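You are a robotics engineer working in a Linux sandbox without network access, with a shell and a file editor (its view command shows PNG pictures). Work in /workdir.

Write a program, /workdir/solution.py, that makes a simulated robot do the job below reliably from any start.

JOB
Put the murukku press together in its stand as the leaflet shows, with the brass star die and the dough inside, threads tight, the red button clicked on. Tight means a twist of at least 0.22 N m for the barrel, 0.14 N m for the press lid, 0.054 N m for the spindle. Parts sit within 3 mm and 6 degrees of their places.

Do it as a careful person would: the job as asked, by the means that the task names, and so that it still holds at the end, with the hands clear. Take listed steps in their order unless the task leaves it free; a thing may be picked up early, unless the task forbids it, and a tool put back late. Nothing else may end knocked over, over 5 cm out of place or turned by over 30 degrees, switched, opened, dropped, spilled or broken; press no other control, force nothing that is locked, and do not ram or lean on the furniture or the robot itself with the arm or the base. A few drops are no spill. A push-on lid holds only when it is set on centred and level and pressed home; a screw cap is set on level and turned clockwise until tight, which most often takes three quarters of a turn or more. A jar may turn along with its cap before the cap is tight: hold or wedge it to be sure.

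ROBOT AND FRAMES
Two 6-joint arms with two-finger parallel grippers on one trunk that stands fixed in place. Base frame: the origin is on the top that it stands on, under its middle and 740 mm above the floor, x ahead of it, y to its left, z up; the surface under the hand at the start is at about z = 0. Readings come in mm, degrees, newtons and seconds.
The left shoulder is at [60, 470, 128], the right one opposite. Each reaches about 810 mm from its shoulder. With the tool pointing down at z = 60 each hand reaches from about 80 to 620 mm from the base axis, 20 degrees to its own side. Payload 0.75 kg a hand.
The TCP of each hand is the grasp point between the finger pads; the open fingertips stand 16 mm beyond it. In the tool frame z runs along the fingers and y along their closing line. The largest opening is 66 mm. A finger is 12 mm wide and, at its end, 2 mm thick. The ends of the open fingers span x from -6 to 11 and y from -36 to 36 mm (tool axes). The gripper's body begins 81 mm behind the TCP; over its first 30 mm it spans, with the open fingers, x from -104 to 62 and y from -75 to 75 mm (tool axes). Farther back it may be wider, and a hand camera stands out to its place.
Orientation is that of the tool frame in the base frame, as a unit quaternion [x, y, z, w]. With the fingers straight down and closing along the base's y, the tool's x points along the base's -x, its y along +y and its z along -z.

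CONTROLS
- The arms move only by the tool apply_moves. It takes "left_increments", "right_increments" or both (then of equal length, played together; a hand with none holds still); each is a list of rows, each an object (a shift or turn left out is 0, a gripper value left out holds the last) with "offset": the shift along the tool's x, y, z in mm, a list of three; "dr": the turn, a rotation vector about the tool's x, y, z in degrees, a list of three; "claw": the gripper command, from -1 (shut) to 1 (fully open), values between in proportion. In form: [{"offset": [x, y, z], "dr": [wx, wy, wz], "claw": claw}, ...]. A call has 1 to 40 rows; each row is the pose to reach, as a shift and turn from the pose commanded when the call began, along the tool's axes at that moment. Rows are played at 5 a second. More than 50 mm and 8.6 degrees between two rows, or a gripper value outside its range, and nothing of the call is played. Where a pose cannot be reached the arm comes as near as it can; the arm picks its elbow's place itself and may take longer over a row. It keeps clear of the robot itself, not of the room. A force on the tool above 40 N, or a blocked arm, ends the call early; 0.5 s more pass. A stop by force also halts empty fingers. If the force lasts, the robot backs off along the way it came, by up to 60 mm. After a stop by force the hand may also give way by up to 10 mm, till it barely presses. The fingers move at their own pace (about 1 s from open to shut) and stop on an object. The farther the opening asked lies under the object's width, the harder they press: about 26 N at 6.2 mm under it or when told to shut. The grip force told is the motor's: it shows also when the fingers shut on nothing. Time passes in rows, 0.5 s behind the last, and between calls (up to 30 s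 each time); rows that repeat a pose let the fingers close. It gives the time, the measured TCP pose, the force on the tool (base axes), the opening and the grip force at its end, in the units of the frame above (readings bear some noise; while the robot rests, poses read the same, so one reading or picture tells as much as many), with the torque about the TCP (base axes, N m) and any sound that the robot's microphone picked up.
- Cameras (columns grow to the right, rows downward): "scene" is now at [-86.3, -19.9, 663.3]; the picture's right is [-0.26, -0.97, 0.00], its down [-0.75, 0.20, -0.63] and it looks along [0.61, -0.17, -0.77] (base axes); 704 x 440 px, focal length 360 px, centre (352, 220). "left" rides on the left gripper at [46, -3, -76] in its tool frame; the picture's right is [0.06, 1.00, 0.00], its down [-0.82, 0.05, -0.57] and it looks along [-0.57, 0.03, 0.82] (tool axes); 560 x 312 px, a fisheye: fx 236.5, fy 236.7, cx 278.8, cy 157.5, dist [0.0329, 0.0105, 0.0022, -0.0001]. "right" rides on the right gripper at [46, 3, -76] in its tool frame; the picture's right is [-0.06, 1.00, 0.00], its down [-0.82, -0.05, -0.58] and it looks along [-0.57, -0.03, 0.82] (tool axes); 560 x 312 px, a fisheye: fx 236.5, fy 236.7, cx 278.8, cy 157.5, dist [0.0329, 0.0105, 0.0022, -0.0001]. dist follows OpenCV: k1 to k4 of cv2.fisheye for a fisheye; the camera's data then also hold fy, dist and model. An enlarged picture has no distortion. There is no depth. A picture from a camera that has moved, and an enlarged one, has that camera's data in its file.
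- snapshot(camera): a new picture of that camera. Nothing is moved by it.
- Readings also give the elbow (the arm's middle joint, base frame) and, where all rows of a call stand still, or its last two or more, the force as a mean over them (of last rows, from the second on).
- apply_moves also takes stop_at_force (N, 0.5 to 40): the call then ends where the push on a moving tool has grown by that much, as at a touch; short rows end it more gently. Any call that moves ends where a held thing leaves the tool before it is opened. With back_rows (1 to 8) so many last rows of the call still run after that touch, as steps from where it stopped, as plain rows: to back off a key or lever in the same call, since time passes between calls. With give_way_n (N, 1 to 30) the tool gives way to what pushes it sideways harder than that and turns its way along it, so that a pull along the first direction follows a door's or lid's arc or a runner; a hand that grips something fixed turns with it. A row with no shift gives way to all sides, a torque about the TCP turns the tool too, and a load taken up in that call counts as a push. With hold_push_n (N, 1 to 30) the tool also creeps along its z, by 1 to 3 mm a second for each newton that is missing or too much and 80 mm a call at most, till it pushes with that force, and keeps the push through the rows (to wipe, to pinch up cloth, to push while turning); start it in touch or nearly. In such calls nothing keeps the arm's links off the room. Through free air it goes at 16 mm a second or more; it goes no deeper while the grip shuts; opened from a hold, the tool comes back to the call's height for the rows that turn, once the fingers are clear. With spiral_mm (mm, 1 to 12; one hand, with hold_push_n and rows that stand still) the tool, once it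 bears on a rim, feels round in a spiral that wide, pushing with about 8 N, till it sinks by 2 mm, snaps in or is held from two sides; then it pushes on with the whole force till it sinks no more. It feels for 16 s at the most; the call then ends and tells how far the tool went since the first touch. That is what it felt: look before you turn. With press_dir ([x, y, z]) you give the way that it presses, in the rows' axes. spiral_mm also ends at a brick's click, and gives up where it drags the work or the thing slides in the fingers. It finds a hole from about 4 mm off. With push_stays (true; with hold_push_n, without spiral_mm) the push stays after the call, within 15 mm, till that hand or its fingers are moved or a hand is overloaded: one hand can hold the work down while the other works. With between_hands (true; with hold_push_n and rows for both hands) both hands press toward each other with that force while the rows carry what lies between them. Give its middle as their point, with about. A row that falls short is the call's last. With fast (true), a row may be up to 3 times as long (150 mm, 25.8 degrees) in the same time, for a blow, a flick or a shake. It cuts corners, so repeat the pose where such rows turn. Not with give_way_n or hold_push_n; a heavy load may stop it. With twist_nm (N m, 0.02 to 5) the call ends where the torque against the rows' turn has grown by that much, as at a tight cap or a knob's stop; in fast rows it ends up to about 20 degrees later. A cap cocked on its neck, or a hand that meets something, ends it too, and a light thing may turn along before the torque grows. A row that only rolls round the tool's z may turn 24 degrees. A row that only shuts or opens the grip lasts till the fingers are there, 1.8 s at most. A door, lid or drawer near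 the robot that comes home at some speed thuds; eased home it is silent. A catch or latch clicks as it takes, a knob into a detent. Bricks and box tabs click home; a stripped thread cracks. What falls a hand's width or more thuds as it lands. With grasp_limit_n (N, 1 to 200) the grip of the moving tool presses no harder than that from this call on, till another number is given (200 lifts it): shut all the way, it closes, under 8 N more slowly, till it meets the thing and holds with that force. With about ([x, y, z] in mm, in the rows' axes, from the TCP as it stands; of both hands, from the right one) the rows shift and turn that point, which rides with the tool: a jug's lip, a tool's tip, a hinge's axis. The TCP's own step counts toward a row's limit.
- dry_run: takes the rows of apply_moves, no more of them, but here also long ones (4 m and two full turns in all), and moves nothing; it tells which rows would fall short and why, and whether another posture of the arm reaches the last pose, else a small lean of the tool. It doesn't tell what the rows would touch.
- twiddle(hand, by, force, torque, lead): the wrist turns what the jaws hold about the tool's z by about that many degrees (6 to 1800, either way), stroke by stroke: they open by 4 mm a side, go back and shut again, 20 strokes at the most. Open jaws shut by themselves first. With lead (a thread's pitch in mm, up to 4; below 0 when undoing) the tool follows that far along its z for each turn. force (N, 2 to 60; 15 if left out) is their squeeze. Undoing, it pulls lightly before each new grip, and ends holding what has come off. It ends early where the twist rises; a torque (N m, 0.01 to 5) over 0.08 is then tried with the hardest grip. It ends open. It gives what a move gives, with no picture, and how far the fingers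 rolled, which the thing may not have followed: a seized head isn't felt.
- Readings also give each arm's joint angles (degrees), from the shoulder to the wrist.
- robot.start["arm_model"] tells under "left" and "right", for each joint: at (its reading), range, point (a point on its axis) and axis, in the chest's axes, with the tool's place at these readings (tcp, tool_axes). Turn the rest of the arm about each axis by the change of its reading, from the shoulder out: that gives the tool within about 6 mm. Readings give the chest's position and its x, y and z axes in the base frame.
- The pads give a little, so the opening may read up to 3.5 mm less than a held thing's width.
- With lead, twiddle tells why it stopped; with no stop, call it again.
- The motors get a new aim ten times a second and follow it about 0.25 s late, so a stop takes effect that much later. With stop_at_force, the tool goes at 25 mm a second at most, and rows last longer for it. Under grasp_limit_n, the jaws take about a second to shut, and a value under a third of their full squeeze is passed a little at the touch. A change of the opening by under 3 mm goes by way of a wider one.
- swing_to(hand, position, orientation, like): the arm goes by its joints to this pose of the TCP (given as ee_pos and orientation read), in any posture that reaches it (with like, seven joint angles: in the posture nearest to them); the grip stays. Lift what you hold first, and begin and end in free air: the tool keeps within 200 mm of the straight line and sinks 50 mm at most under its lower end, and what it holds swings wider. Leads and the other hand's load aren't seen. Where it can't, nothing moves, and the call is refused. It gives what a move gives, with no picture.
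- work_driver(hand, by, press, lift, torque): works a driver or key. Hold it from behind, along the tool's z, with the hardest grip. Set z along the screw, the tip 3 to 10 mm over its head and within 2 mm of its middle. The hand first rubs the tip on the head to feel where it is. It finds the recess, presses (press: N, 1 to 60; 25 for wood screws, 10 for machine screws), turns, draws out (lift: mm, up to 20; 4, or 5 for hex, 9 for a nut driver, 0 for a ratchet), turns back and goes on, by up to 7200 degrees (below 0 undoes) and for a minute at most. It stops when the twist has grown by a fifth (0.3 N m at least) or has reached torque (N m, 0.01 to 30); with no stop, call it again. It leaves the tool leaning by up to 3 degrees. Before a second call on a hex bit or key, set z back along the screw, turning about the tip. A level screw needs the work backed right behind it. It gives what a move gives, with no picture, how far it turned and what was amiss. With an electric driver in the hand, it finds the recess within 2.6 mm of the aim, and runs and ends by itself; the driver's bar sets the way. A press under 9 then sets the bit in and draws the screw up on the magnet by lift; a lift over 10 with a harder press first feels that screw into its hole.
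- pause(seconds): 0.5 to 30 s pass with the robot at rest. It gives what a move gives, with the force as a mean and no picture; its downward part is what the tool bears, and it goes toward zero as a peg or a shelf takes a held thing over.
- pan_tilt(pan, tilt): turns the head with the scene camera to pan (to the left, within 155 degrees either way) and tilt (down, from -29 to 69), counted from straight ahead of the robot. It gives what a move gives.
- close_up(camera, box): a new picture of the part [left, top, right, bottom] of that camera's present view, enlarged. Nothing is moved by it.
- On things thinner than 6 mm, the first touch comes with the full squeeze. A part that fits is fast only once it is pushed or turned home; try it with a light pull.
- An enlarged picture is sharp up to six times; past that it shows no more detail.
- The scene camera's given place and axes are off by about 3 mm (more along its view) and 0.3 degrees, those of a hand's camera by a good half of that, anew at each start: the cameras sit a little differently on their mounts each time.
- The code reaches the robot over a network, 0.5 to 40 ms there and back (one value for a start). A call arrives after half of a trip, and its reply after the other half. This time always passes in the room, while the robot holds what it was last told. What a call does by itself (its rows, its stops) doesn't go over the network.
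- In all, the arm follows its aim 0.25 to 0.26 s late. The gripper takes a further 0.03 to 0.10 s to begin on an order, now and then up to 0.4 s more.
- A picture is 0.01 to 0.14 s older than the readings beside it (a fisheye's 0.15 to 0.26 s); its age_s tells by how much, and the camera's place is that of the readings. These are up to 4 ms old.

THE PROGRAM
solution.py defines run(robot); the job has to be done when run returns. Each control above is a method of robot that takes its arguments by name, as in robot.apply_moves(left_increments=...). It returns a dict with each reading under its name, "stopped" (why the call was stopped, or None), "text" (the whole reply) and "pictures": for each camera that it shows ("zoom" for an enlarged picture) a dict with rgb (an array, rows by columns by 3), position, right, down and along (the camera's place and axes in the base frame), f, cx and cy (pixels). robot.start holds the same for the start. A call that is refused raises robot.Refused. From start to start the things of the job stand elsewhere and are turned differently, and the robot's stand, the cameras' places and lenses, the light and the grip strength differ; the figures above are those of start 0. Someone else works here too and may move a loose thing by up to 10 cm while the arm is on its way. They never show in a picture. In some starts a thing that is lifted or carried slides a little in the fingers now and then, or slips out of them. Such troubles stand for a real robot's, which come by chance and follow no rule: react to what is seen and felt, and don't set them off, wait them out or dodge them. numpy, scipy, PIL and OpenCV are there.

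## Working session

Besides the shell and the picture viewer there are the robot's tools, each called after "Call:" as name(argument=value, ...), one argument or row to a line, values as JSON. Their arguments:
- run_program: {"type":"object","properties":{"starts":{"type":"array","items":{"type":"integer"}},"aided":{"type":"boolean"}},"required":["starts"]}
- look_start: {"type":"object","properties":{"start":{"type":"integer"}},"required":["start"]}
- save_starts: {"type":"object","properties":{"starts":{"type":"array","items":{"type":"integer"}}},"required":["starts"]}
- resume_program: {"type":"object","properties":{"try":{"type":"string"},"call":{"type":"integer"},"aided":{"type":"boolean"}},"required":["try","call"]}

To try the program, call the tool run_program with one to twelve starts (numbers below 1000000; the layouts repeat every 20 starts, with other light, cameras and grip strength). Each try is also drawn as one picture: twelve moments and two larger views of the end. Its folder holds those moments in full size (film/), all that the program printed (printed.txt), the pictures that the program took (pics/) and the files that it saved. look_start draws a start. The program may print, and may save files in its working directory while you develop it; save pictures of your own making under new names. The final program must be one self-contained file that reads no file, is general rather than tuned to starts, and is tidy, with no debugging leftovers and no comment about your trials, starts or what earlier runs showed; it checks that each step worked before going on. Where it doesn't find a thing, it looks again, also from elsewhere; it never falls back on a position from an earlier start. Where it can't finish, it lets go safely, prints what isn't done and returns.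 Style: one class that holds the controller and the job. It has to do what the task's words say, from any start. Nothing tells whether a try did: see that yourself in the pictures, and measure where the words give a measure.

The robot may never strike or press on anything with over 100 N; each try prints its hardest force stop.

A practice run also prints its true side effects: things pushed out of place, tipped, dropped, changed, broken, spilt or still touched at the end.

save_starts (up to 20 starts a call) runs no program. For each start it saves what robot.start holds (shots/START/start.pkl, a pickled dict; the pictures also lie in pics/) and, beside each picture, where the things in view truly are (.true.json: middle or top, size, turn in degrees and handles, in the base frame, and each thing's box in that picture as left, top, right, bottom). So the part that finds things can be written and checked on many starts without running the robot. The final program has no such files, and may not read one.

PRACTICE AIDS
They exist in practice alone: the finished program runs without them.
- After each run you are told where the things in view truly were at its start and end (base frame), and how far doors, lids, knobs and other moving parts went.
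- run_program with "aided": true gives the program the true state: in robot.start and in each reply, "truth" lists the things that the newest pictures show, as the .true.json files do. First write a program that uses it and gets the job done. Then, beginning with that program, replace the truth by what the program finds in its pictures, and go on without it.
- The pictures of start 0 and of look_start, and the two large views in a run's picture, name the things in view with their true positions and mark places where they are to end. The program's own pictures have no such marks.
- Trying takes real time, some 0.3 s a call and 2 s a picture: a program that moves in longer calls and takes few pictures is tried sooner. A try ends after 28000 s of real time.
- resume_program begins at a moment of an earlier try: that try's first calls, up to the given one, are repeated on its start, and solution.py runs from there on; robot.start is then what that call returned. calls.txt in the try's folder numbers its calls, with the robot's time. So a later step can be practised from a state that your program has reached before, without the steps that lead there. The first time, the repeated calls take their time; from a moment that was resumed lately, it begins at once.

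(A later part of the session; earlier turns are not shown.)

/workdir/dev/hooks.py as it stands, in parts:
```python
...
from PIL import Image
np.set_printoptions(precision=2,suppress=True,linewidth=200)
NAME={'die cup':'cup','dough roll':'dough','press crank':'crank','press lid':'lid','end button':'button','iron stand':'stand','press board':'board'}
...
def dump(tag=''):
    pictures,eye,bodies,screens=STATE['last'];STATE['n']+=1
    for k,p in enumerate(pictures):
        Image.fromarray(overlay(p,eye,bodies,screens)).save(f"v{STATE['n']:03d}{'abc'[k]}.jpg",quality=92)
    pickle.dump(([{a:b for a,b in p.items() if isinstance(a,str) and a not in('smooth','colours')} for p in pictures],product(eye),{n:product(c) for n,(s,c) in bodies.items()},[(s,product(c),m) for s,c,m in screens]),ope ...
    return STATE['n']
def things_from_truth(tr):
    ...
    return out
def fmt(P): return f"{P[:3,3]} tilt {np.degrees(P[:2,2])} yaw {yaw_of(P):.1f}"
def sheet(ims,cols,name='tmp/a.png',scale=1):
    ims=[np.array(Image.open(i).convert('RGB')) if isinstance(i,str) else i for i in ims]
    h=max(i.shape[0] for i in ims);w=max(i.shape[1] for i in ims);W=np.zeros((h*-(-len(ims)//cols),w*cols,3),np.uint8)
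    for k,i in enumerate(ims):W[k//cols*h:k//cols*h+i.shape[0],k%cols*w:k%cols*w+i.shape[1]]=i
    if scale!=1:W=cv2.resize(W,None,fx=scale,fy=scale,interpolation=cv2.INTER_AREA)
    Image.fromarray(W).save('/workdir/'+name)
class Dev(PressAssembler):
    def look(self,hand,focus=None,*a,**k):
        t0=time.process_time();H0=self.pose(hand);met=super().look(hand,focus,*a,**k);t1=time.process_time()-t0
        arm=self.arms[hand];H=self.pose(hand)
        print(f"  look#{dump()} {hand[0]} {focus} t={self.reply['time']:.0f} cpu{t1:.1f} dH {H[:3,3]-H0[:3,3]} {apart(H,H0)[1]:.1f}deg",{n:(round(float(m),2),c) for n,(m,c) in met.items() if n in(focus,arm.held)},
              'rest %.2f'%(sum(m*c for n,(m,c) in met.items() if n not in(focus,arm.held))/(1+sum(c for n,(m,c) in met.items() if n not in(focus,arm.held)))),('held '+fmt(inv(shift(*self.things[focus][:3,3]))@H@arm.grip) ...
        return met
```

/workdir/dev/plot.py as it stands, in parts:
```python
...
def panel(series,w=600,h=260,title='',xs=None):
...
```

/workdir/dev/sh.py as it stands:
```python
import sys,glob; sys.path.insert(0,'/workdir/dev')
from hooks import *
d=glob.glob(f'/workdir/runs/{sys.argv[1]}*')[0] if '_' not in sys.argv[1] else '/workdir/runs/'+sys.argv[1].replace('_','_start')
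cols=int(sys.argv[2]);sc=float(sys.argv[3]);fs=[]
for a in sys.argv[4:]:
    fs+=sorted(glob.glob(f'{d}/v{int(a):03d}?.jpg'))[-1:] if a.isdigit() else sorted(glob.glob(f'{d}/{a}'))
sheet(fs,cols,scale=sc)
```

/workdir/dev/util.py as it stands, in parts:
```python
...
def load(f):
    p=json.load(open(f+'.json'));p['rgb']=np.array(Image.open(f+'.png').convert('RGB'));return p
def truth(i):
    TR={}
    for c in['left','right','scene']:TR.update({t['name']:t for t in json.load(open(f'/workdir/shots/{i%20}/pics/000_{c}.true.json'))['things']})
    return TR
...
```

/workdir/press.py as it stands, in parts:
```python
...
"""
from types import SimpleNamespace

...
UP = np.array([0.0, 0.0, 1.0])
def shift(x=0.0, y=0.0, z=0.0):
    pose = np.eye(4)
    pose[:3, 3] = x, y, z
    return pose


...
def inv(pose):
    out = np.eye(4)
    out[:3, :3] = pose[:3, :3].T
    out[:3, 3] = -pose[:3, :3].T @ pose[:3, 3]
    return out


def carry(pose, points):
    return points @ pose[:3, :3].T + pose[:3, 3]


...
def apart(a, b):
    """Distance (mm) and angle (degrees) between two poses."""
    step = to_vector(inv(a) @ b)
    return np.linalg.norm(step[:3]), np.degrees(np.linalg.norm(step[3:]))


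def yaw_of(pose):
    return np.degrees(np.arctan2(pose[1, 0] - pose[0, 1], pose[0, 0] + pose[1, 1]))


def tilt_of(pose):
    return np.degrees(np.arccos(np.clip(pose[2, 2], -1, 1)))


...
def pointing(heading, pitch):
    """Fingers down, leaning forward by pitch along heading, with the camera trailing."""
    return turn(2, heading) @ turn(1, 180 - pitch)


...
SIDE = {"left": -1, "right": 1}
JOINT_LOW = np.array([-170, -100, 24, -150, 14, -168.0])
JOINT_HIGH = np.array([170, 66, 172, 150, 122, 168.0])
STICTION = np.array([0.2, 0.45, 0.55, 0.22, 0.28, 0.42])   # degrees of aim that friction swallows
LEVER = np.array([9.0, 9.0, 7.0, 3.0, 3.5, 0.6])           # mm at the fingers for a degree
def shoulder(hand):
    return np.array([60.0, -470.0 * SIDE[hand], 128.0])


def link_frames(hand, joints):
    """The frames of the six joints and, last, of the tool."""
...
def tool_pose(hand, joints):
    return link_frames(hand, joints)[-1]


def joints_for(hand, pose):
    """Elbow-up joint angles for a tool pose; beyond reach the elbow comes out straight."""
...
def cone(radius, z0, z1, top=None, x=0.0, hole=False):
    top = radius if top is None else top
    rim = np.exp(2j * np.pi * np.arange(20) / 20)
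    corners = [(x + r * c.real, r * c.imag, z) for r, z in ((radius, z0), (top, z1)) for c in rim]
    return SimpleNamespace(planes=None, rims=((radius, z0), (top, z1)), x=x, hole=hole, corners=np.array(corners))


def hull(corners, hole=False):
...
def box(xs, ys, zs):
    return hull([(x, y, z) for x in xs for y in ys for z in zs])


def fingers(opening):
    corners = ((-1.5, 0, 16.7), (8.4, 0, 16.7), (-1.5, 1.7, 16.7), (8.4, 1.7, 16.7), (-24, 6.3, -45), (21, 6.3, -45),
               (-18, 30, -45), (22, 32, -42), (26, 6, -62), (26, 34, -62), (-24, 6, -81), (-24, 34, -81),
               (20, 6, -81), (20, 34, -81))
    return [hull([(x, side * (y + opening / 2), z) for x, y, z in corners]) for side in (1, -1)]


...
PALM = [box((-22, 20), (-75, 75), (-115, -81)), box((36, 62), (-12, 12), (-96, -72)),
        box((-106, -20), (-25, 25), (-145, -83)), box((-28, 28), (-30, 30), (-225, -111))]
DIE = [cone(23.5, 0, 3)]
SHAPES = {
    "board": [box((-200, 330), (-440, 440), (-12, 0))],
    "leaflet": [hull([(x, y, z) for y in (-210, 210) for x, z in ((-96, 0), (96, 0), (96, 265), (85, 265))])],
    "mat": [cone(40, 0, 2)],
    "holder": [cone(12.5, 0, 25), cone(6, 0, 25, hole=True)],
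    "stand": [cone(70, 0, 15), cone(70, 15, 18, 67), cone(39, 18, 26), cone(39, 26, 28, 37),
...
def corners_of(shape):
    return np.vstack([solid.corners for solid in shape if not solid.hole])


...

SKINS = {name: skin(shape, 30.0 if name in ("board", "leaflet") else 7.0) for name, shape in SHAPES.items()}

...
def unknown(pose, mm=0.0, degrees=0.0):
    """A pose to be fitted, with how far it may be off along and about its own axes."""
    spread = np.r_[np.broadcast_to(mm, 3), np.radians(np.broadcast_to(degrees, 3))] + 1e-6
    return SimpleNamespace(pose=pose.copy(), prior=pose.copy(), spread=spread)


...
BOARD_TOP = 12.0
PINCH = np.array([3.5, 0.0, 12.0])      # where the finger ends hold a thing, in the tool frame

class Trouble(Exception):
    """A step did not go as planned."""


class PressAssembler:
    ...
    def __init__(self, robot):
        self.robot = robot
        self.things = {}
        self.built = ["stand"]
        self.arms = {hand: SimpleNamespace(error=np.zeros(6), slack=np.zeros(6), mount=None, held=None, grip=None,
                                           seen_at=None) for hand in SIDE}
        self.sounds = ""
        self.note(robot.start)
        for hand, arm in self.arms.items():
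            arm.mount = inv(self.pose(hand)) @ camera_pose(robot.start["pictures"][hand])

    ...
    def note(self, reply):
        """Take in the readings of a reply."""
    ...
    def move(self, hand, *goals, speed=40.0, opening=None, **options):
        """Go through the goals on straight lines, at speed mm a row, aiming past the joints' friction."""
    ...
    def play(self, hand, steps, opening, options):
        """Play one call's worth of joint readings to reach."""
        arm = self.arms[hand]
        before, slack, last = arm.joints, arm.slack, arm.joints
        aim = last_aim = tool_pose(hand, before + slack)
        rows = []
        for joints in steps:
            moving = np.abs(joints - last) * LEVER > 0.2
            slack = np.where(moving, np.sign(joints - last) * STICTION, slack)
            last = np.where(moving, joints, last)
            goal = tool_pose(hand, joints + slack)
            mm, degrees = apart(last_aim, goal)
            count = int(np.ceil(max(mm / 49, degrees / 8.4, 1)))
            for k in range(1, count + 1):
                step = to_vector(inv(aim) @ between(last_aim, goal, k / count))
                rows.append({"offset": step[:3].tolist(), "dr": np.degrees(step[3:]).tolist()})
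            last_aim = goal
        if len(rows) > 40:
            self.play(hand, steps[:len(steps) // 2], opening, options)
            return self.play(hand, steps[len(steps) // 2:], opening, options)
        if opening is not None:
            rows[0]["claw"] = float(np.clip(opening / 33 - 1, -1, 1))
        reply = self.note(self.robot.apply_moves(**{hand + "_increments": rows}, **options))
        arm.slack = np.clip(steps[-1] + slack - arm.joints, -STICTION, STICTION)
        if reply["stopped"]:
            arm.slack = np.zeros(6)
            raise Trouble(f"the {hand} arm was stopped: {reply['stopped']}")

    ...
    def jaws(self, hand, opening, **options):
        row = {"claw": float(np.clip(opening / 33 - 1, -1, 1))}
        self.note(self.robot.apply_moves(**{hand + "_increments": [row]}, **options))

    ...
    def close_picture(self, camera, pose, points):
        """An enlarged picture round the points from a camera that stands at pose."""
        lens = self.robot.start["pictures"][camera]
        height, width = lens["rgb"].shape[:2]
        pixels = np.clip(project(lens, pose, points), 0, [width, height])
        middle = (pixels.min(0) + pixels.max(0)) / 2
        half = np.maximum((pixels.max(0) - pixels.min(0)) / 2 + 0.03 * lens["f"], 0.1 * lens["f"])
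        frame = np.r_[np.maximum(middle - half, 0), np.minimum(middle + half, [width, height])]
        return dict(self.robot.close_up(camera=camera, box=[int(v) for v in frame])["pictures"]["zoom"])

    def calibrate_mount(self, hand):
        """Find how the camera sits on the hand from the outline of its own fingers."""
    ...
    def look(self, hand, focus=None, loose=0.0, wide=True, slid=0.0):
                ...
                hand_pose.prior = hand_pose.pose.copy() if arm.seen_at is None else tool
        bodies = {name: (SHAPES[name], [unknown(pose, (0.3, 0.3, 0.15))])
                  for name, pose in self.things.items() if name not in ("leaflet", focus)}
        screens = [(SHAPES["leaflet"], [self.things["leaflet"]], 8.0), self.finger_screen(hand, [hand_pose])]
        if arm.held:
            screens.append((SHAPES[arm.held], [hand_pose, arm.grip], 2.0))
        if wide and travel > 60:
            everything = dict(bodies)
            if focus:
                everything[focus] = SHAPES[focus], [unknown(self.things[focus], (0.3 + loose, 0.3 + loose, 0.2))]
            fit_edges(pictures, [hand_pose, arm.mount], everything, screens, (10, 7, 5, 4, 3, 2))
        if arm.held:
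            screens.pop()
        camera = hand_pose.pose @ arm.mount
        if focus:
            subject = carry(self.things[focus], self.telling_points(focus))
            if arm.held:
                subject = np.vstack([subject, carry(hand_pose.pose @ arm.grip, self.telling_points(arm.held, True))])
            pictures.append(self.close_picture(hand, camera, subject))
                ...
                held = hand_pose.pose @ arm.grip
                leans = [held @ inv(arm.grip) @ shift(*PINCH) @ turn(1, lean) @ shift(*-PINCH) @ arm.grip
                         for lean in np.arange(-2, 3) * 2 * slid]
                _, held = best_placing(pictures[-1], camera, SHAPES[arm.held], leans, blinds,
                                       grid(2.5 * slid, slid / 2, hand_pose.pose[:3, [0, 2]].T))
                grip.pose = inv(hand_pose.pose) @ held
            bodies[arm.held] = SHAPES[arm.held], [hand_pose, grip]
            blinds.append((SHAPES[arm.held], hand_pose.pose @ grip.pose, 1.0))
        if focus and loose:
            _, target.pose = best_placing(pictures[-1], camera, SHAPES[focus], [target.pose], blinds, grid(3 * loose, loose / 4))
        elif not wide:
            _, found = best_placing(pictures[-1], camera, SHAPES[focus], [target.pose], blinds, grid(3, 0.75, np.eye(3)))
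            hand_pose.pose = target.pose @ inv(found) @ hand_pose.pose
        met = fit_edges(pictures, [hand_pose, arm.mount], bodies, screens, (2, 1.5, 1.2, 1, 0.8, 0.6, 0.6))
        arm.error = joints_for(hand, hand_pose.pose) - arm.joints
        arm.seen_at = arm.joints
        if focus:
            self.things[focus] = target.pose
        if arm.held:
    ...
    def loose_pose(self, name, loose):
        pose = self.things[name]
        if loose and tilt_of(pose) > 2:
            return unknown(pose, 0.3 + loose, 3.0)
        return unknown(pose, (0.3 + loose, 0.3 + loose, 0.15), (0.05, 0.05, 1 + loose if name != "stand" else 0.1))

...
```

View /workdir/tmp/a.png

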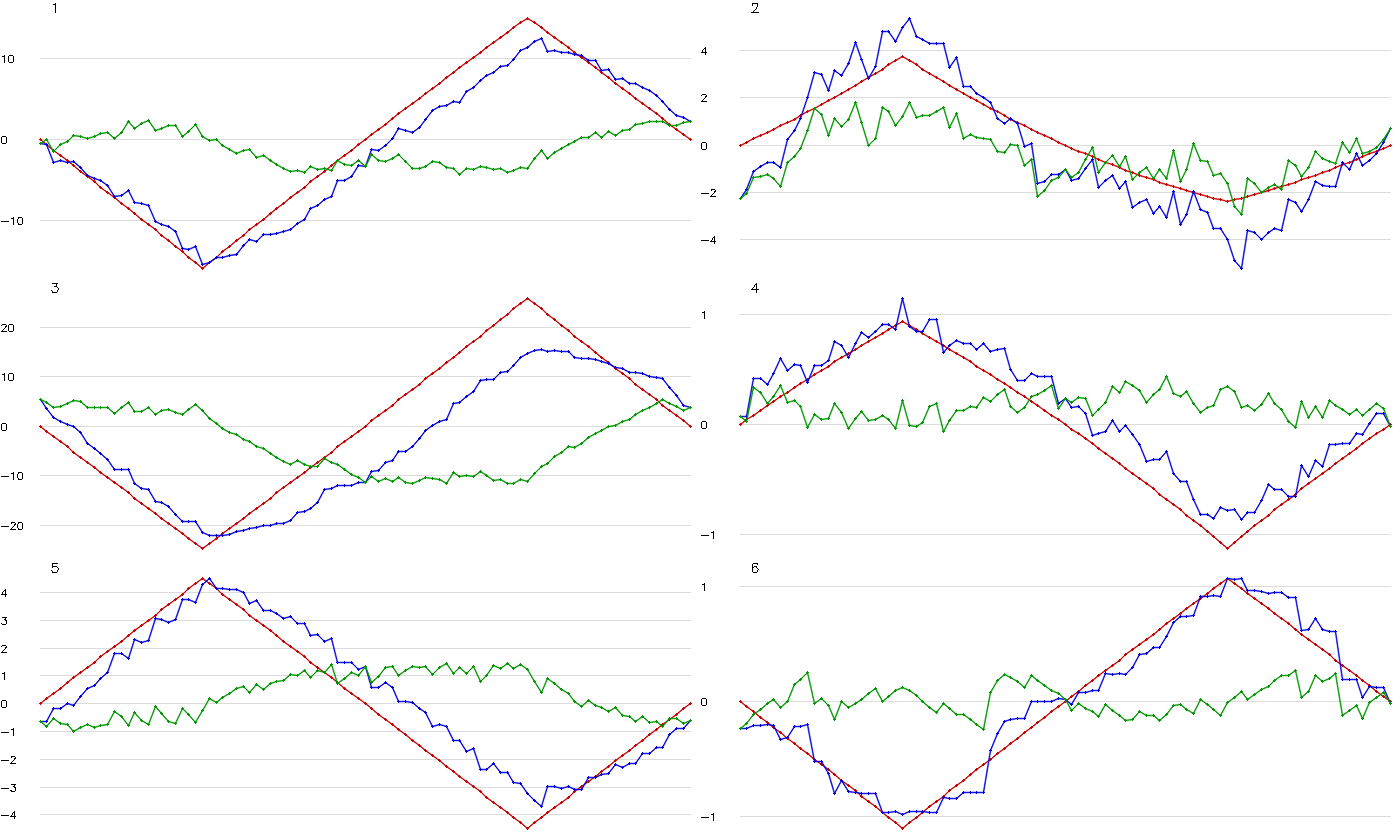

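```bash
cd /workdir && cat > tmp/p.py <<'EOF'
import sys;sys.path.insert(0,'dev')
from hooks import *;from plot import panel
L=pickle.load(open('runs/009_start15/log.pkl','rb'))
C=np.array([l[1][-1] for l in L]);Q=np.array([l[2] for l in L]);tag=np.array([l[0] for l in L])
P=[]
for j in range(6):
    xs=[];ys=[]
    for t in('rand','slow','wait'):
        i=np.flatnonzero(tag==t);x=C[i,j]-Q[i-1,j];y=C[i,j]-Q[i,j];o=np.argsort(x);xs.append(x[o]);ys.append(y[o])
    P.append(panel(ys,w=700,h=280,title=f'j{j+1} x range {min(x.min() for x in xs):.2f}..{max(x.max() for x in xs):.2f}',xs=xs))
sheet(P,2)
EOF
python tmp/p.py
```

```text
(no output)
```

View /workdir/tmp/a.png

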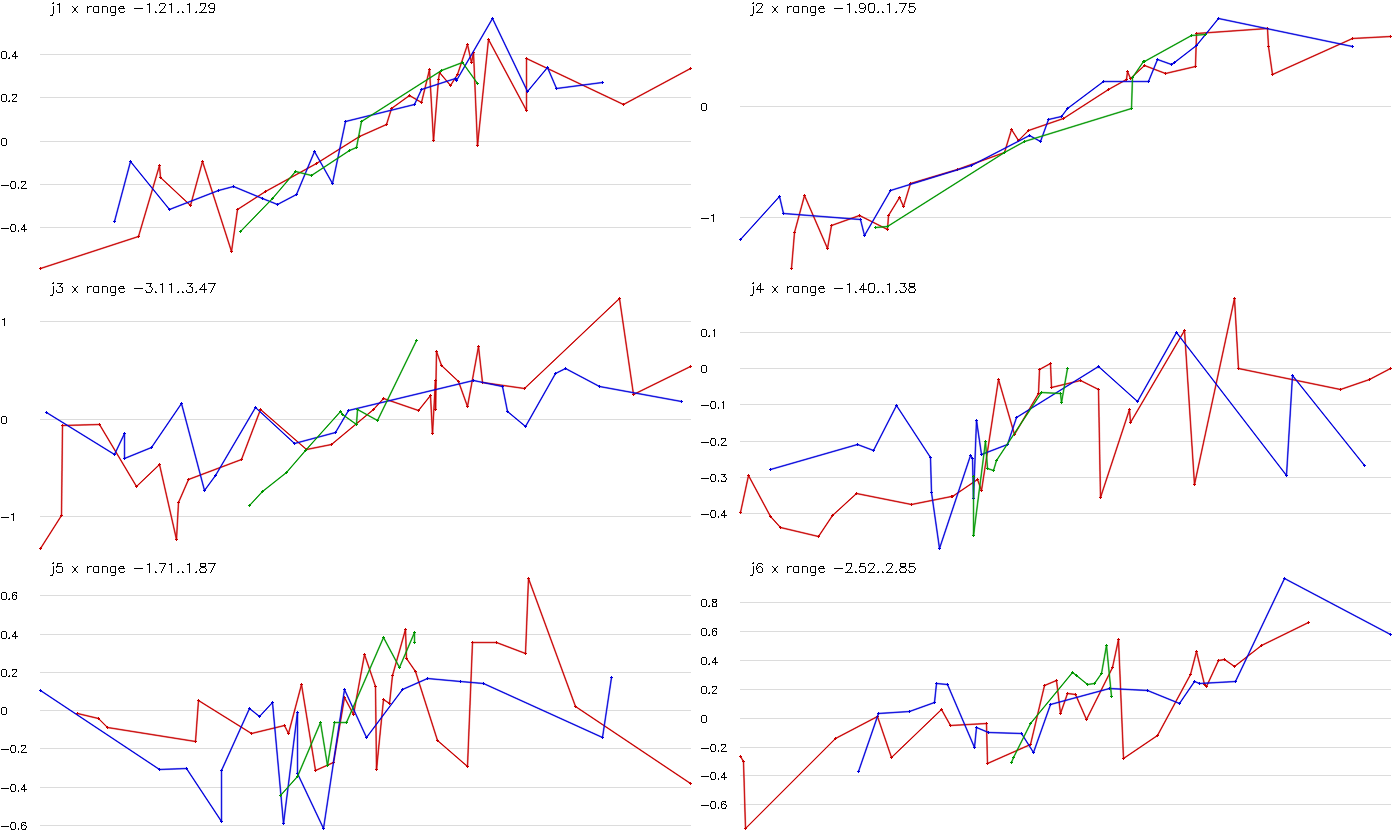

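```bash
cd /workdir
python - <<'EOF'
import json
for t in json.load(open('/workdir/shots/15/pics/000_scene.true.json'))['things']:print({k:v for k,v in t.items() if k!='box'})
import pickle
d=pickle.load(open('/workdir/shots/0/start.pkl','rb'))
for j in d['arm_model']['left']['joints'] if 'joints' in d['arm_model']['left'] else d['arm_model']['left']:print(j)
EOF
ls runs/*/pics | head -80
```

```text
{'name': 'die cup', 'centre': [212.0, 224.0, 24.0], 'size': [54.0, 62.0, 24.0], 'yaw': 82.0, 'tilt': 0, 'foot_top_z': [12.0, 36.0]}
{'name': 'star die', 'centre': [425.0, 330.0, 26.0], 'size': [47.0, 47.0, 3.0], 'yaw': -90.0, 'tilt': 0, 'foot_top_z': [24.0, 27.0]}
{'name': 'dough roll', 'centre': [233.0, 23.0, 42.0], 'size': [38.0, 38.0, 60.0], 'yaw': 81.0, 'tilt': 0, 'foot_top_z': [12.0, 72.0]}
{'name': 'piston', 'centre': [428.0, -327.0, 28.0], 'size': [41.0, 41.0, 32.0], 'yaw': 1.0, 'tilt': 0, 'foot_top_z': [12.0, 44.0]}
{'name': 'press crank', 'centre': [286.0, -286.0, 36.0], 'size': [85.0, 23.0, 47.0], 'yaw': -41.0, 'tilt': 0, 'foot_top_z': [12.0, 59.0]}
{'name': 'barrel', 'centre': [218.0, 373.0, 60.0], 'size': [48.0, 48.0, 95.0], 'yaw': 37.0, 'tilt': 0, 'foot_top_z': [12.0, 107.0]}
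{'name': 'press lid', 'centre': [517.0, -70.0, 26.0], 'size': [57.0, 57.0, 28.0], 'yaw': 81.0, 'tilt': 0, 'foot_top_z': [12.0, 40.0]}
{'name': 'spindle', 'centre': [415.0, -170.0, 59.0], 'size': [22.0, 22.0, 94.0], 'yaw': -90.0, 'tilt': 0, 'foot_top_z': [12.0, 106.0]}
{'name': 'end button', 'centre': [493.0, -180.0, 20.0], 'size': [18.0, 18.0, 16.0], 'yaw': -130.0, 'tilt': 0, 'foot_top_z': [12.0, 28.0]}
{'name': 'iron stand', 'centre': [395.0, 80.0, 26.0], 'size': [140.0, 140.0, 28.0], 'yaw': -90.0, 'tilt': 0, 'foot_top_z': [12.0, 40.0]}
{'name': 'ribbon die', 'centre': [425.0, 250.0, 26.0], 'size': [47.0, 47.0, 3.0], 'yaw': -90.0, 'tilt': 0, 'foot_top_z': [24.0, 27.0]}
{'name': 'press board', 'centre': [460.0, 80.0, 19.0], 'size': [880.0, 530.0, 37.0], 'yaw': -90.0, 'tilt': 0, 'foot_top_z': [0.0, 37.0]}
{'name': 'leaflet', 'centre': [628.0, 280.0, 145.0], 'size': [420.0, 193.0, 265.0], 'yaw': -90.0, 'tilt': 0, 'foot_top_z': [12.0, 277.0]}
{'name': 'sev die', 'centre': [425.0, 410.0, 26.0], 'size': [47.0, 47.0, 3.0], 'yaw': -90.0, 'tilt': 0, 'foot_top_z': [24.0, 27.0]}
at
range
point
axis
slides
tcp
tool_axes
runs/002_start11/pics:
000_left.json
000_left.png
000_right.json
000_right.png
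000_scene.json
000_scene.png

runs/003_start17/pics:
000_left.json
000_left.png
000_right.json
000_right.png
000_scene.json
000_scene.png

runs/004_start17/pics:
000_left.json
000_left.png
000_right.json
000_right.png
000_scene.json
000_scene.png
001_zoom.json
001_zoom.png
002_zoom.json
002_zoom.png
003_zoom.json
003_zoom.png
004_zoom.json
004_zoom.png
005_zoom.json
005_zoom.png
006_zoom.json
006_zoom.png
007_zoom.json
007_zoom.png
008_zoom.json
008_zoom.png
009_zoom.json
009_zoom.png
010_zoom.json
010_zoom.png
011_zoom.json
011_zoom.png
012_zoom.json
012_zoom.png
013_zoom.json
013_zoom.png
014_zoom.json
014_zoom.png
015_zoom.json
015_zoom.png
018_left.json
018_left.png

runs/005_start17/pics:
000_left.json
000_left.png
000_right.json
000_right.png
000_scene.json
000_scene.png
002_left.json
002_left.png
004_left.json
004_left.png
006_left.json
006_left.png
009_left.json
009_left.png
018_left.json
018_left.png
027_left.json
027_left.png
036_left.json
036_left.png
045_left.json
045_left.png
054_left.json
```

```bash
cd /workdir && python - <<'EOF'
s=open('press.py').read()
s=s.replace("STICTION = np.array([0.2, 0.45, 0.55, 0.22, 0.28, 0.42])   #","STICTION = np.array([0.26, 0.7, 0.35, 0.13, 0.12, 0.25])   #")
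s=s.replace("""        arm.slack = np.clip(steps[-1] + slack - arm.joints, -STICTION, STICTION)
""","""        lag = steps[-1] + slack - arm.joints
        arm.slack = np.clip(lag, -STICTION, STICTION)
        if np.abs(steps[-1] - before).max() < 5:
            arm.slack += 0.5 * np.clip(lag - arm.slack, -0.5, 0.5)
""")
s=s.replace("""        self.note(robot.start)
""","""        self.lenses = robot.start["pictures"]
        self.note(robot.start)
""").replace("""lens = self.robot.start["pictures"][camera]""","lens = self.lenses[camera]")
s=s.replace("""SKINS = {name""","""WRAPS = {name: hull(corners_of(shape)) for name, shape in SHAPES.items()}
SKINS = {name""")
s=s.replace("""

class Trouble(Exception):""","""
HOLDS = {   # height of the pinch over the part's foot, width there, turn between like grips (0: any)
    "cup": (18.0, 54, 60), "star die": (3.0, 47, 0), "barrel": (80.0, 48, 0), "dough": (48.0, 38, 0),
    "piston": (24.0, 16, 0), "lid": (22.5, 22, 0), "spindle": (65.0, 22, 0), "crank": (7.0, 20, 180),
    "button": (10.0, 18, 0),
}


class Trouble(Exception):""")
s+='''
    # ------------------------------------------------------------ planning

    def strain(self, hand, pose):
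        """What a pose costs the arm; infinite where it is out of reach."""
        joints = joints_for(hand, pose) - self.arms[hand].error
        room = np.minimum(joints - JOINT_LOW, JOINT_HIGH - joints)
        if room.min() < 0:
            return np.inf
        return np.maximum(1 - room / [10, 10, 15, 80, 10, 50], 0).sum() + (joints[3] / 60) ** 2 + (joints[5] / 150) ** 2

    def clearance(self, hand, pose, opening, ignore=(), load=None):
        """Roughly the gap in mm between the hand, with its forearm and its load, and all else."""
        forearm = link_frames(hand, joints_for(hand, pose))[4 - 1]
        parts = [(solid, pose) for solid in fingers(round(opening)) + PALM] + [(FOREARM, forearm)]
        if load:
            parts.append((WRAPS[load[0]], pose @ load[1]))
        points = np.vstack([carry(place, SKINS[name]) for name, place in self.things.items()
                            if name not in (*ignore, "board")])
        gap = np.inf
        for solid, frame in parts:
            corners = carry(frame, solid.corners)
            near = points[((points > corners.min(0) - 30) & (points < corners.max(0) + 30)).all(1)]
            if len(near):
                gap = min(gap, (carry(inv(frame), near) @ solid.planes[:, :3].T + solid.planes[:, 3]).max(1).min())
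            gap = min(gap, 30.0, 4 * (corners[:, 2].min() - BOARD_TOP) + 10)
        return gap

    def raised(self, hand, pose, z):
        """The pose lifted to at least z, and drawn in as far as the reach demands."""
        pose = shift(0, 0, max(z - pose[2, 3], 0)) @ pose
        inward = shoulder(hand) - (pose[:3, 3] - 200 * pose[:3, 2])
        inward = shift(*(5 * inward[:2] / np.linalg.norm(inward[:2])))
        for _ in range(60):
            if joints_for(hand, pose)[2] - self.arms[hand].error[2] > JOINT_LOW[2]:
                break
            pose = inward @ pose
        return pose

    def travel(self, hand, goal, opening=None):
        """Go to the goal on the lowest arc that clears everything."""
        arm, start = self.arms[hand], self.pose(hand)
        load = (arm.held, arm.grip) if arm.held else None
        width, best = max(arm.opening, opening or 0), (-np.inf, None)
        for z in np.arange(min(start[2, 3], goal[2, 3]), 380, 30):
            ends = [joints_for(hand, self.raised(hand, pose, z)) for pose in (start, goal)]
            count = 2 + int(np.abs(ends[1] - ends[0]) @ LEVER / 45)
            arc = [tool_pose(hand, joints) for joints in np.linspace(*ends, count)]
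            gap = min(self.clearance(hand, pose, width, (arm.held,), load) for pose in arc)
            if gap > best[0] + 1:
                best = gap, arc
            if gap >= 20:
                break
        self.move(hand, *best[1], goal, opening=opening)

    def stance(self, hand, name, place, pitch, opening, ignore, rise=30.0):
        """The cheapest heading to hold a part that stands at place: its cost and the tool's pose."""
        height, _, period = HOLDS[name]
        best = np.inf, None
        for heading in np.arange(0, 360, period or 10):
            tool = place @ shift(0, 0, height) @ pointing(heading + (90 if period else 0), pitch) @ shift(*-PINCH)
            cost = max(self.strain(hand, tool), self.strain(hand, shift(0, 0, rise) @ tool))
            if cost < best[0]:
                gap = self.clearance(hand, tool, opening, ignore)
                cost += np.inf if gap < 1 else 3 * max(1 - gap / 12, 0)
                if cost < best[0]:
                    best = cost, tool
        return best
'''
s=s.replace("[4 - 1]","[3]")
s=s.replace('''DIE = [cone(23.5''','''FOREARM = box((-32, 32), (-36, 36), (-200, 125))
DIE = [cone(23.5''')
s=s.replace('''def fingers(opening):''','''@lru_cache(maxsize=128)
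def fingers(opening):''').replace("from types import","from functools import lru_cache\nfrom types import")
open('press.py','w').write(s)
s=open('dev/hooks.py').read()
s=s[:s.index('class Dev')]+'''
class Counter:
    def __init__(s,robot):s.r=robot;s.n=0;s.start=robot.start;s.Refused=robot.Refused;s.truth={t['name']:t for t in robot.start.get('truth',[])};s.log=open('replies.txt','w')
    def __getattr__(s,k):
        f=getattr(s.r,k)
        def g(**kw):
            s.n+=1;r=f(**kw)
            for t in r.get('truth') or []:s.truth[t['name']]=t
            if k not in('snapshot','close_up'):print(s.n,k,{a:(len(b) if 'incr' in a else b) for a,b in kw.items()},r['text'],file=s.log,flush=True)
            return r
        return g
RNAME={v:k for k,v in NAME.items()}
class Dev(PressAssembler):
    def __init__(self,robot,path=None):
        if path is None:super().__init__(Counter(robot))
        else:
            d,n=pickle.load(open(path,'rb'));self.__dict__.update(d);self.robot=Counter(robot);self.robot.n=n;self.note(robot.start)
    def checkpoint(self,tag):
        self.note(self.robot.pause(seconds=.5))
        pickle.dump(({k:v for k,v in self.__dict__.items() if k!='robot'},self.robot.n),open(f'cp_{tag}.pkl','wb'));print(f'CHECKPOINT {tag} call {self.robot.n} t={self.reply["time"]}',flush=True)
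    def true(self,n):
        t=self.robot.truth.get(RNAME.get(n,n));return f"T{t['centre'][:2]} z{t['foot_top_z']} y{t['yaw']:.0f} t{t['tilt']}" if t else ''
    def look(self,hand,focus=None,*a,**k):
        t0=time.process_time();H0=self.pose(hand);met=super().look(hand,focus,*a,**k);t1=time.process_time()-t0
        arm=self.arms[hand];H=self.pose(hand)
        print(f"  look#{dump()} {hand[0]} {focus} dH {H[:3,3]-H0[:3,3]} {apart(H,H0)[1]:.1f}d",' '.join(f'{n}:{m:.2f}/{c}' for n,(m,c) in met.items() if n in(focus,arm.held)),
              'rest %.2f'%(sum(m*c for n,(m,c) in met.items() if n not in(focus,arm.held))/(1+sum(c for n,(m,c) in met.items() if n not in(focus,arm.held)))),('held '+fmt(H@arm.grip) if arm.held else (fmt(self.things[focus]) if focus else '')),self.true(arm.held or focus),flush=True)
        return met
'''
s=s.replace('''def fmt(P): return f"{P[:3,3]} tilt {np.degrees(P[:2,2])} yaw {yaw_of(P):.1f}"''','''def fmt(P): return f"[{P[0,3]:.1f} {P[1,3]:.1f} {P[2,3]:.1f}] tilt {np.degrees(P[0,2]):.1f},{np.degrees(P[1,2]):.1f} yaw {yaw_of(P):.0f}"''')
s=s.replace("np.set_printoptions(precision=2","np.set_printoptions(precision=1")
open('dev/hooks.py','w').write(s)
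EOF
grep -n "def hexagon" -A4 press.py
```

```text
140:def hexagon(flats, z0, z1, hole=False):
141-    rim = flats / np.sqrt(3) * np.exp(1j * np.radians(30 + 60 * np.arange(6)))
142-    return hull([(c.real, c.imag, z) for z in (z0, z1) for c in rim], hole)
143-
144-
```

```bash
cd /workdir && python - <<'EOF'
s=open('press.py').read()
a=s.index('HOLDS = {');b=s.index('class Trouble')
s=s[:a]+'''ANY = range(0, 360, 10)
HOLDS = {   # height of the pinch over the part's foot, the width there, the headings that grip it
    "cup": (18.0, 54, range(30, 360, 60)), "star die": (3.0, 47, ANY), "barrel": (80.0, 48, ANY),
    "dough": (48.0, 38, ANY), "piston": (24.0, 16, ANY), "lid": (22.5, 22, ANY), "spindle": (65.0, 22, ANY),
    "crank": (7.0, 20, (0, 180)), "button": (10.0, 18, ANY),
}


'''+s[b:]
s=s.replace('''        height, _, period = HOLDS[name]
        best = np.inf, None
        for heading in np.arange(0, 360, period or 10):
            tool = place @ shift(0, 0, height) @ pointing(heading + (90 if period else 0), pitch) @ shift(*-PINCH)
''','''        height, _, headings = HOLDS[name]
        best = np.inf, None
        for heading in headings:
            tool = place @ shift(0, 0, height) @ pointing(heading, pitch) @ shift(*-PINCH)
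''')
s+='''
    def plan_carry(self, name, seat, hands=tuple(SIDE), pitches=range(0, 55, 10)):
        """The cheapest way for one hand to take a part to seat: cost, hand, grip and the part's end pose."""
        best = np.inf, None, None, None
        for hand in hands:
            for pitch in pitches:
                cost = (abs(pitch - 10) / 25) ** 2
                if cost < best[0]:
                    taking, start = self.stance(hand, name, self.things[name], pitch, self.gape(name), (name,))
                    cost += taking
                if cost < best[0]:
                    setting, end = self.stance(hand, name, seat, pitch, HOLDS[name][1] + 8, (name, *self.built))
                    if cost + setting < best[0]:
                        grip = inv(start) @ self.things[name]
                        best = cost + setting, hand, grip, end @ grip
        return best

    @staticmethod
    def gape(name):
        return min(HOLDS[name][1] + 22, 66)

    # ------------------------------------------------------------ handling

    def park(self, hand):
        self.travel(hand, shift(300, -480 * SIDE[hand], 230) @ pointing(0, 10))

    def take(self, hand, name, grip, force=200):
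        """Pick a part up, going by sight."""
        arm = self.arms[hand]
        planned = self.things[name] @ inv(grip)

        def grasp(rise):
            if HOLDS[name][2] is ANY and tilt_of(self.things[name]) < 3:
                return shift(*self.things[name][:3, 3] - (planned @ grip)[:3, 3] + rise * UP) @ planned
            return shift(0, 0, rise) @ self.things[name] @ inv(grip)

        above = SKINS[name][:, 2].max() - HOLDS[name][0] if name != "crank" else 5
        self.travel(hand, self.raised(hand, grasp(0), grasp(above + 45)[2, 3]), opening=self.gape(name))
        self.look(hand, name, loose=3)
        self.move(hand, grasp(above + 14), speed=15)
        self.look(hand, name, wide=False)
        self.move(hand, grasp(0), speed=8)
        for _ in range(4):
            self.look(hand, name, wide=False)
            miss = (inv(self.pose(hand)) @ grasp(0) @ shift(*PINCH))[:3, 3] - PINCH
            if np.abs(miss).max() < 1.5:
                break
            self.move(hand, grasp(0), speed=8)
        self.jaws(hand, 0, grasp_limit_n=force)
        arm.held, arm.grip = name, inv(self.pose(hand)) @ self.things.pop(name)
        centre = carry(arm.grip, HOLDS[name][0] * UP)
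        arm.grip = shift(0, -centre[1], 0) @ arm.grip
        print("took", name, "width", arm.opening, "miss", miss)
        self.move(hand, self.raised(hand, self.pose(hand), self.pose(hand)[2, 3] + 35), speed=15)

    def align(self, hand, onto, goal, within=1.0, tries=5):
        """Bring the held part's foot to the goal by sight; returns the miss that is left."""
        arm = self.arms[hand]
        for k in range(tries + 1):
            self.look(hand, onto, wide=False)
            miss = (self.pose(hand) @ arm.grip)[:3, 3] - goal[:3, 3]
            if k == tries or np.hypot(*miss[:2]) < within and abs(miss[2]) < 2.5:
                return miss
            self.move(hand, goal @ inv(arm.grip), speed=8)

    def push(self, hand, force, rows=3, **options):
        """Creep straight down till the tool bears with that force."""
        down = -self.pose(hand)[2, :3]
        self.note(self.robot.apply_moves(**{hand + "_increments": [{}] * rows}, hold_push_n=force,
                                         press_dir=down.tolist(), **options))
        self.arms[hand].slack = np.zeros(6)

    def let_go(self, hand, extra=10):
        arm = self.arms[hand]
        self.things[arm.held] = self.pose(hand) @ arm.grip
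        arm.held = None
        self.jaws(hand, arm.opening + extra)
'''
s=s.replace('''        if focus:
            self.things[focus] = target.pose
''','''        if focus and loose:
            self.things[focus] = target.pose
''')
s=s.replace('''        return unknown(pose, (0.3 + loose, 0.3 + loose, 0.15), (0.05, 0.05, 1 + loose if name != "stand" else 0.1))''','''        return unknown(pose, (loose, loose, 0), (0, 0, 2 * loose))''')
open('press.py','w').write(s)
EOF
cat > solution.py <<'EOF'
import sys; sys.path.insert(0,'/workdir/dev')
from hooks import *
def run(robot):
    s=Dev(robot);s.things=things_from_truth(robot.start['truth'])
    for h in SIDE:s.park(h);print(s.calibrate_mount(h))
    s.robot.snapshot(camera='scene');s.things.update(things_from_truth(list(s.robot.truth.values())))
    for h in SIDE:s.look(h)
    s.checkpoint('parked')
    S=s.things['stand']
    cost,h,grip,end=s.plan_carry('cup',S@shift(0,0,18));arm=s.arms[h]
    print(cost,h,fmt(end),joints_for(h,end@inv(grip)))
    s.take(h,'cup',grip)
    s.travel(h,shift(0,0,45)@end@inv(arm.grip))
    s.look(h,'stand',slid=2)
    s.move(h,shift(0,0,18)@end@inv(arm.grip),speed=10)
    print(s.align(h,'stand',shift(0,0,14)@end))
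    s.checkpoint('cup_over')
    s.push(h,12,spiral_mm=5);print(s.reply['text'][-400:])
    s.look(h,'stand',wide=False,slid=1)
    s.let_go(h);s.move(h,shift(0,0,50)@s.pose(h),speed=15);s.look(h,'cup',loose=1)
    s.built.append('cup');s.checkpoint('cup_in')
EOF
```

```text
(no output)
```

Call:
run_program(
  starts=[16,15],
  aided=true,
)

```text
start 16: the program ran to its end; ended at 65 s after 48 calls; force stops 0; side effects: none; picture: runs/010_start16/film.png
truly, at the start (base frame, mm): die cup middle [212.0, 379.0, 24.0], turned -91.0 degrees; star die middle [375.0, 280.0, 26.0], turned -90.0 degrees; dough roll middle [274.0, -389.0, 42.0], turned 28.0 degrees; piston middle [441.0, -292.0, 28.0], turned 86.0 degrees; press crank middle [360.0, -300.0, 36.0], turned -89.0 degrees; barrel middle [169.0, 159.0, 60.0], turned 30.0 degrees; press lid middle [149.0, 60.0, 26.0], turned -27.0 degrees; spindle middle [365.0, -220.0, 59.0], turned -90.0 degrees; end button middle [495.0, -110.0, 20.0], turned 27.0 degrees; iron stand middle [345.0, 30.0, 26.0], turned -90.0 degrees; press board middle [410.0, 30.0, 19.0], turned -90.0 degrees; ribbon die middle [375.0, 200.0, 26.0], turned -90.0 degrees; leaflet middle [578.0, 230.0, 145.0], turned -90.0 degrees; sev die middle [375.0, 360.0, 26.0], turned -90.0 degrees
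truly, at the end (base frame, mm): die cup middle [345.0, 30.0, 42.0], turned -150.0 degrees; star die middle [375.0, 280.0, 26.0], turned -90.0 degrees; dough roll middle [274.0, -389.0, 42.0], turned 28.0 degrees; piston middle [441.0, -292.0, 28.0], turned 86.0 degrees; press crank middle [360.0, -300.0, 36.0], turned -89.0 degrees; barrel middle [169.0, 159.0, 60.0], turned 30.0 degrees; press lid middle [149.0, 60.0, 26.0], turned -27.0 degrees; spindle middle [365.0, -220.0, 59.0], turned -90.0 degrees; end button middle [495.0, -110.0, 20.0], turned 27.0 degrees; iron stand middle [345.0, 30.0, 26.0], turned -90.0 degrees; press board middle [410.0, 30.0, 19.0], turned -90.0 degrees; ribbon die middle [375.0, 200.0, 26.0], turned -90.0 degrees; leaflet middle [578.0, 230.0, 145.0], turned -90.0 degrees; sev die middle [375.0, 360.0, 26.0], turned -90.0 degrees
4 379.2 12.0] tilt -0.0,-0.0 yaw -90 T[212.0, 379.0] z[12.0, 36.0] y-91 t0
  look#6 l cup dH [-0.4  0.2 -1.5] 0.3d cup:0.81/1216 rest 0.00 [212.4 379.2 12.0] tilt -0.0,-0.0 yaw -90 T[212.0, 379.0] z[12.0, 36.0] y-91 t0
  look#7 l cup dH [ 0.2 -0.8  0.9] 0.5d cup:0.81/1197 rest 0.00 [212.4 379.2 12.0] tilt -0.0,-0.0 yaw -90 T[212.0, 379.0] z[12.0, 36.0] y-91 t0
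  look#8 l cup dH [ 0.4  0.6 -0.1] 0.1d cup:0.80/1204 rest 0.00 [212.4 379.2 12.0] tilt -0.0,-0.0 yaw -90 T[212.0, 379.0] z[12.0, 36.0] y-91 t0
took cup width 53.2 miss [-1.6 -1.4 -1. ]
  look#9 l stand dH [ 5.1  2.  -8.2] 1.9d stand:0.38/940 cup:0.78/1324 rest 0.93 held [353.2 34.6 60.6] tilt -1.1,-1.8 yaw -149 T[355.0, 34.0] z[59.0, 87.0] y-149 t2
  look#10 l stand dH [ 2.4 -1.8 -0.2] 0.9d stand:0.61/552 cup:0.78/960 rest 0.00 held [350.5 26.8 49.2] tilt -1.2,0.1 yaw -150 T[349.0, 28.0] z[49.0, 74.0] y-151 t0
  look#11 l stand dH [ 1.3 -1.1 -2.5] 0.4d stand:0.77/558 cup:0.79/959 rest 0.00 held [347.3 27.1 42.0] tilt -0.1,-0.3 yaw -150 T[345.0, 29.0] z[44.0, 70.0] y-151 t1
  look#12 l stand dH [-0.5  0.1  0.4] 1.2d stand:0.93/554 cup:0.77/962 rest 0.00 held [345.0 29.2 37.8] tilt -0.1,0.6 yaw -150 T[343.0, 31.0] z[39.0, 65.0] y-150 t2
  look#13 l stand dH [-0.3  0.5 -2.6] 0.2d stand:0.98/495 cup:0.77/929 rest 0.00 held [343.2 33.0 38.3] tilt 0.5,-0.4 yaw -150 T[342.0, 34.0] z[42.0, 69.0] y-151 t2
  look#14 l stand dH [-0.5  1.3  0.4] 0.2d stand:0.99/525 cup:0.77/977 rest 0.00 held [344.3 31.4 42.7] tilt 0.1,0.2 yaw -150 T[344.0, 32.0] z[46.0, 73.0] y-151 t2
  look#15 l stand dH [ 0.5 -1.3 -2.1] 0.6d stand:0.83/545 cup:0.79/980 rest 0.00 held [345.0 29.5 43.5] tilt 0.5,-0.0 yaw -150 T[344.0, 31.0] z[49.0, 75.0] y-151 t2
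[ 0.  -0.5 -0.5]
CHECKPOINT cup_over call 41 t=50.5
 [-37.2, -463.3, 418.1]
left joints allow a turn about the tool's z of: [160.0, -180.0]
the left tool went since the first touch: [-2.5, 4.6, -9.7]
chest position: [-0.0, -0.0, 128.1]
chest axes: [[1.0, 0.0, 0.0], [0.0, 1.0, 0.0], [0.0, 0.0, 1.0]]
head pan, tilt: [2.2, 65.8]
stopped in row 3 (left hand): it sank and bears again, or is held from two sides; the commanded pose is now the measured one
  look#16 l stand dH [ 0.1 -0.2  3.5] 0.5d stand:0.90/532 cup:0.76/700 rest 0.00 held [346.1 28.6 28.0] tilt -0.9,1.2 yaw -150 T[345.0, 30.0] z[30.0, 55.0] y-150 t1
  look#17 l cup dH [-0.7  0.9  1.3] 0.9d cup:0.76/1138 rest 0.75 [344.8 28.4 28.0] tilt -0.9,1.2 yaw -150 T[345.0, 30.0] z[30.0, 54.0] y-150 t0
CHECKPOINT cup_in call 48 t=65.2

start 15: the program ran to its end; ended at 70 s after 47 calls; force stops 0; side effects: none; picture: runs/010_start15/film.png
truly, at the start (base frame, mm): die cup middle [212.0, 224.0, 24.0], turned 82.0 degrees; star die middle [425.0, 330.0, 26.0], turned -90.0 degrees; dough roll middle [233.0, 23.0, 42.0], turned 81.0 degrees; piston middle [428.0, -327.0, 28.0], turned 1.0 degrees; press crank middle [286.0, -286.0, 36.0], turned -41.0 degrees; barrel middle [218.0, 373.0, 60.0], turned 37.0 degrees; press lid middle [517.0, -70.0, 26.0], turned 81.0 degrees; spindle middle [415.0, -170.0, 59.0], turned -90.0 degrees; end button middle [493.0, -180.0, 20.0], turned -130.0 degrees; iron stand middle [395.0, 80.0, 26.0], turned -90.0 degrees; ribbon die middle [425.0, 250.0, 26.0], turned -90.0 degrees; press board middle [460.0, 80.0, 19.0], turned -90.0 degrees; leaflet middle [628.0, 280.0, 145.0], turned -90.0 degrees; sev die middle [425.0, 410.0, 26.0], turned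 -90.0 degrees
truly, at the end (base frame, mm): die cup middle [394.0, 80.0, 42.0], turned 90.0 degrees; star die middle [425.0, 330.0, 26.0], turned -90.0 degrees; dough roll middle [233.0, 23.0, 42.0], turned 81.0 degrees; piston middle [428.0, -327.0, 28.0], turned 1.0 degrees; press crank middle [286.0, -286.0, 36.0], turned -41.0 degrees; barrel middle [218.0, 373.0, 60.0], turned 37.0 degrees; press lid middle [517.0, -70.0, 26.0], turned 81.0 degrees; spindle middle [415.0, -170.0, 59.0], turned -90.0 degrees; end button middle [493.0, -180.0, 20.0], turned -130.0 degrees; iron stand middle [395.0, 80.0, 26.0], turned -90.0 degrees; press board middle [460.0, 80.0, 19.0], turned -90.0 degrees; ribbon die middle [425.0, 250.0, 26.0], turned -90.0 degrees; leaflet middle [628.0, 280.0, 145.0], turned -90.0 degrees; sev die middle [425.0, 410.0, 26.0], turned -90.0 degrees
  1.  -0.1] 1.2d cup:0.81/1201 rest 0.91 [212.1 223.8 12.0] tilt -0.0,0.0 yaw 82 T[212.0, 224.0] z[12.0, 36.0] y82 t0
  look#6 l cup dH [-0.1 -0.7 -0.7] 0.5d cup:0.78/1211 rest 0.85 [212.1 223.8 12.0] tilt -0.0,0.0 yaw 82 T[212.0, 224.0] z[12.0, 36.0] y82 t0
  look#7 l cup dH [-0.2  0.3 -0.6] 0.5d cup:0.79/1210 rest 0.97 [212.1 223.8 12.0] tilt -0.0,0.0 yaw 82 T[212.0, 224.0] z[12.0, 36.0] y82 t0
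  look#8 l cup dH [ 0.2 -0.9  2. ] 0.4d cup:0.80/1202 rest 0.97 [212.1 223.8 12.0] tilt -0.0,0.0 yaw 82 T[212.0, 224.0] z[12.0, 36.0] y82 t0
took cup width 53.5 miss [-2.6  1.2 -1.6]
  look#9 l stand dH [ 3.5  2.1 -3.9] 1.2d stand:0.56/1020 cup:0.75/1290 rest 0.89 held [397.0 80.1 69.8] tilt -0.3,-0.1 yaw 90 T[397.0, 80.0] z[70.0, 95.0] y90 t1
  look#10 l stand dH [ 0.5 -1.3 -0.9] 0.5d stand:0.81/551 cup:0.74/946 rest 0.00 held [397.8 76.3 44.8] tilt -0.1,0.5 yaw 90 T[396.0, 78.0] z[46.0, 72.0] y90 t1
  look#11 l stand dH [-0.1 -0.2 -1.4] 0.3d stand:0.91/542 cup:0.78/971 rest 0.00 held [395.7 78.4 40.1] tilt 0.2,0.4 yaw 90 T[394.0, 80.0] z[42.0, 69.0] y89 t2
  look#12 l stand dH [ 1.3 -1.2  0.6] 0.6d stand:0.95/507 cup:0.72/921 rest 0.00 held [395.2 82.3 38.3] tilt -0.1,-0.6 yaw 90 T[393.0, 85.0] z[39.0, 67.0] y89 t3
  look#13 l stand dH [-0.9  2.2 -0.5] 0.5d stand:0.99/485 cup:0.74/1011 rest 0.00 held [392.6 83.8 39.2] tilt 0.6,-0.9 yaw 90 T[391.0, 84.0] z[41.0, 69.0] y90 t3
  look#14 l stand dH [-0.7  0.  -0.5] 0.1d stand:0.95/542 cup:0.72/1013 rest 0.00 held [393.6 80.2 42.5] tilt 0.2,-0.2 yaw 90 T[393.0, 81.0] z[45.0, 72.0] y90 t2
  look#15 l stand dH [-0.4 -0.4 -0. ] 0.4d stand:0.87/522 cup:0.75/971 rest 0.00 held [393.9 77.9 43.6] tilt 0.6,0.3 yaw 90 T[393.0, 80.0] z[46.0, 73.0] y89 t2
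[-1.1 -2.1 -0.4]
CHECKPOINT cup_over call 40 t=47.8
 [-36.4, -465.4, 417.7]
left joints allow a turn about the tool's z of: [150.0, -190.0]
the left tool went since the first touch: [-4.5, 5.6, -7.1]
chest position: [-0.1, -0.0, 128.0]
chest axes: [[1.0, 0.0, 0.0], [0.0, 1.0, 0.0], [0.0, 0.0, 1.0]]
head pan, tilt: [3.0, 48.9]
stopped in row 3 (left hand): it sank and bears again, or is held from two sides; the commanded pose is now the measured one
  look#16 l stand dH [ 0.4 -1.   0.7] 0.5d stand:0.87/571 cup:0.72/830 rest 0.00 held [396.1 78.0 30.1] tilt -1.5,2.4 yaw 90 T[394.0, 80.0] z[32.0, 58.0] y89 t1
  look#17 l cup dH [-0.4  1.2  1.3] 0.7d cup:0.72/1290 rest 0.80 [394.8 77.5 29.8] tilt -1.5,3.6 yaw 90 T[394.0, 80.0] z[30.0, 54.0] y90 t0
CHECKPOINT cup_in call 47 t=70.5
```

```bash
cd /workdir && python dev/sh.py 010_16 3 0.85 4 8 9 12 15 17; grep -n -A22 "^42 " runs/010_start16/replies.txt | head -30
```

```text
446:42 apply_moves {'left_increments': 3, 'hold_push_n': 12, 'press_dir': [0.1663910677817257, 0.008387196527689721, 0.9860241718623651], 'spiral_mm': 5} time: 59.5
447-left_ee_pos: [348.1, 36.8, 56.5]
448-left_orientation: [0.515, 0.854, -0.045, 0.057]
449-left_wrist_force: [2.7, -4.1, 2.7]
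450-left_mean force: [1.11, -0.89, 7.4]
451-left_torque: [0.14, 0.12, -0.04]
452-left_gripper_width: 53.1
453-left_grip_force: 32.9
454-left_joint angles: [55.6, 31.8, 0.0, 77.2, 2.2, 63.0, -7.4]
455-left_elbow: [179.5, 300.3, 351.1]
456-right_ee_pos: [298.3, -479.0, 231.4]
457-right_orientation: [0.003, 0.996, 0.007, 0.088]
458-right_wrist_force: [0.4, -0.2, 0.9]
459-right_mean force: [0.9, 0.61, 0.11]
460-right_torque: [0.04, 0.12, -0.04]
461-right_gripper_width: 65.8
462-right_grip_force: 0.0
463-right_joint angles: [-3.3, -29.6, 0.0, 117.7, 1.3, 81.9, -3.2]
464-right_elbow: [-37.2, -463.3, 418.1]
465-left joints allow a turn about the tool's z of: [160.0, -180.0]
466-the left tool went since the first touch: [-2.5, 4.6, -9.7]
467-chest position: [-0.0, -0.0, 128.1]
468-chest axes: [[1.0, 0.0, 0.0], [0.0, 1.0, 0.0], [0.0, 0.0, 1.0]]
```

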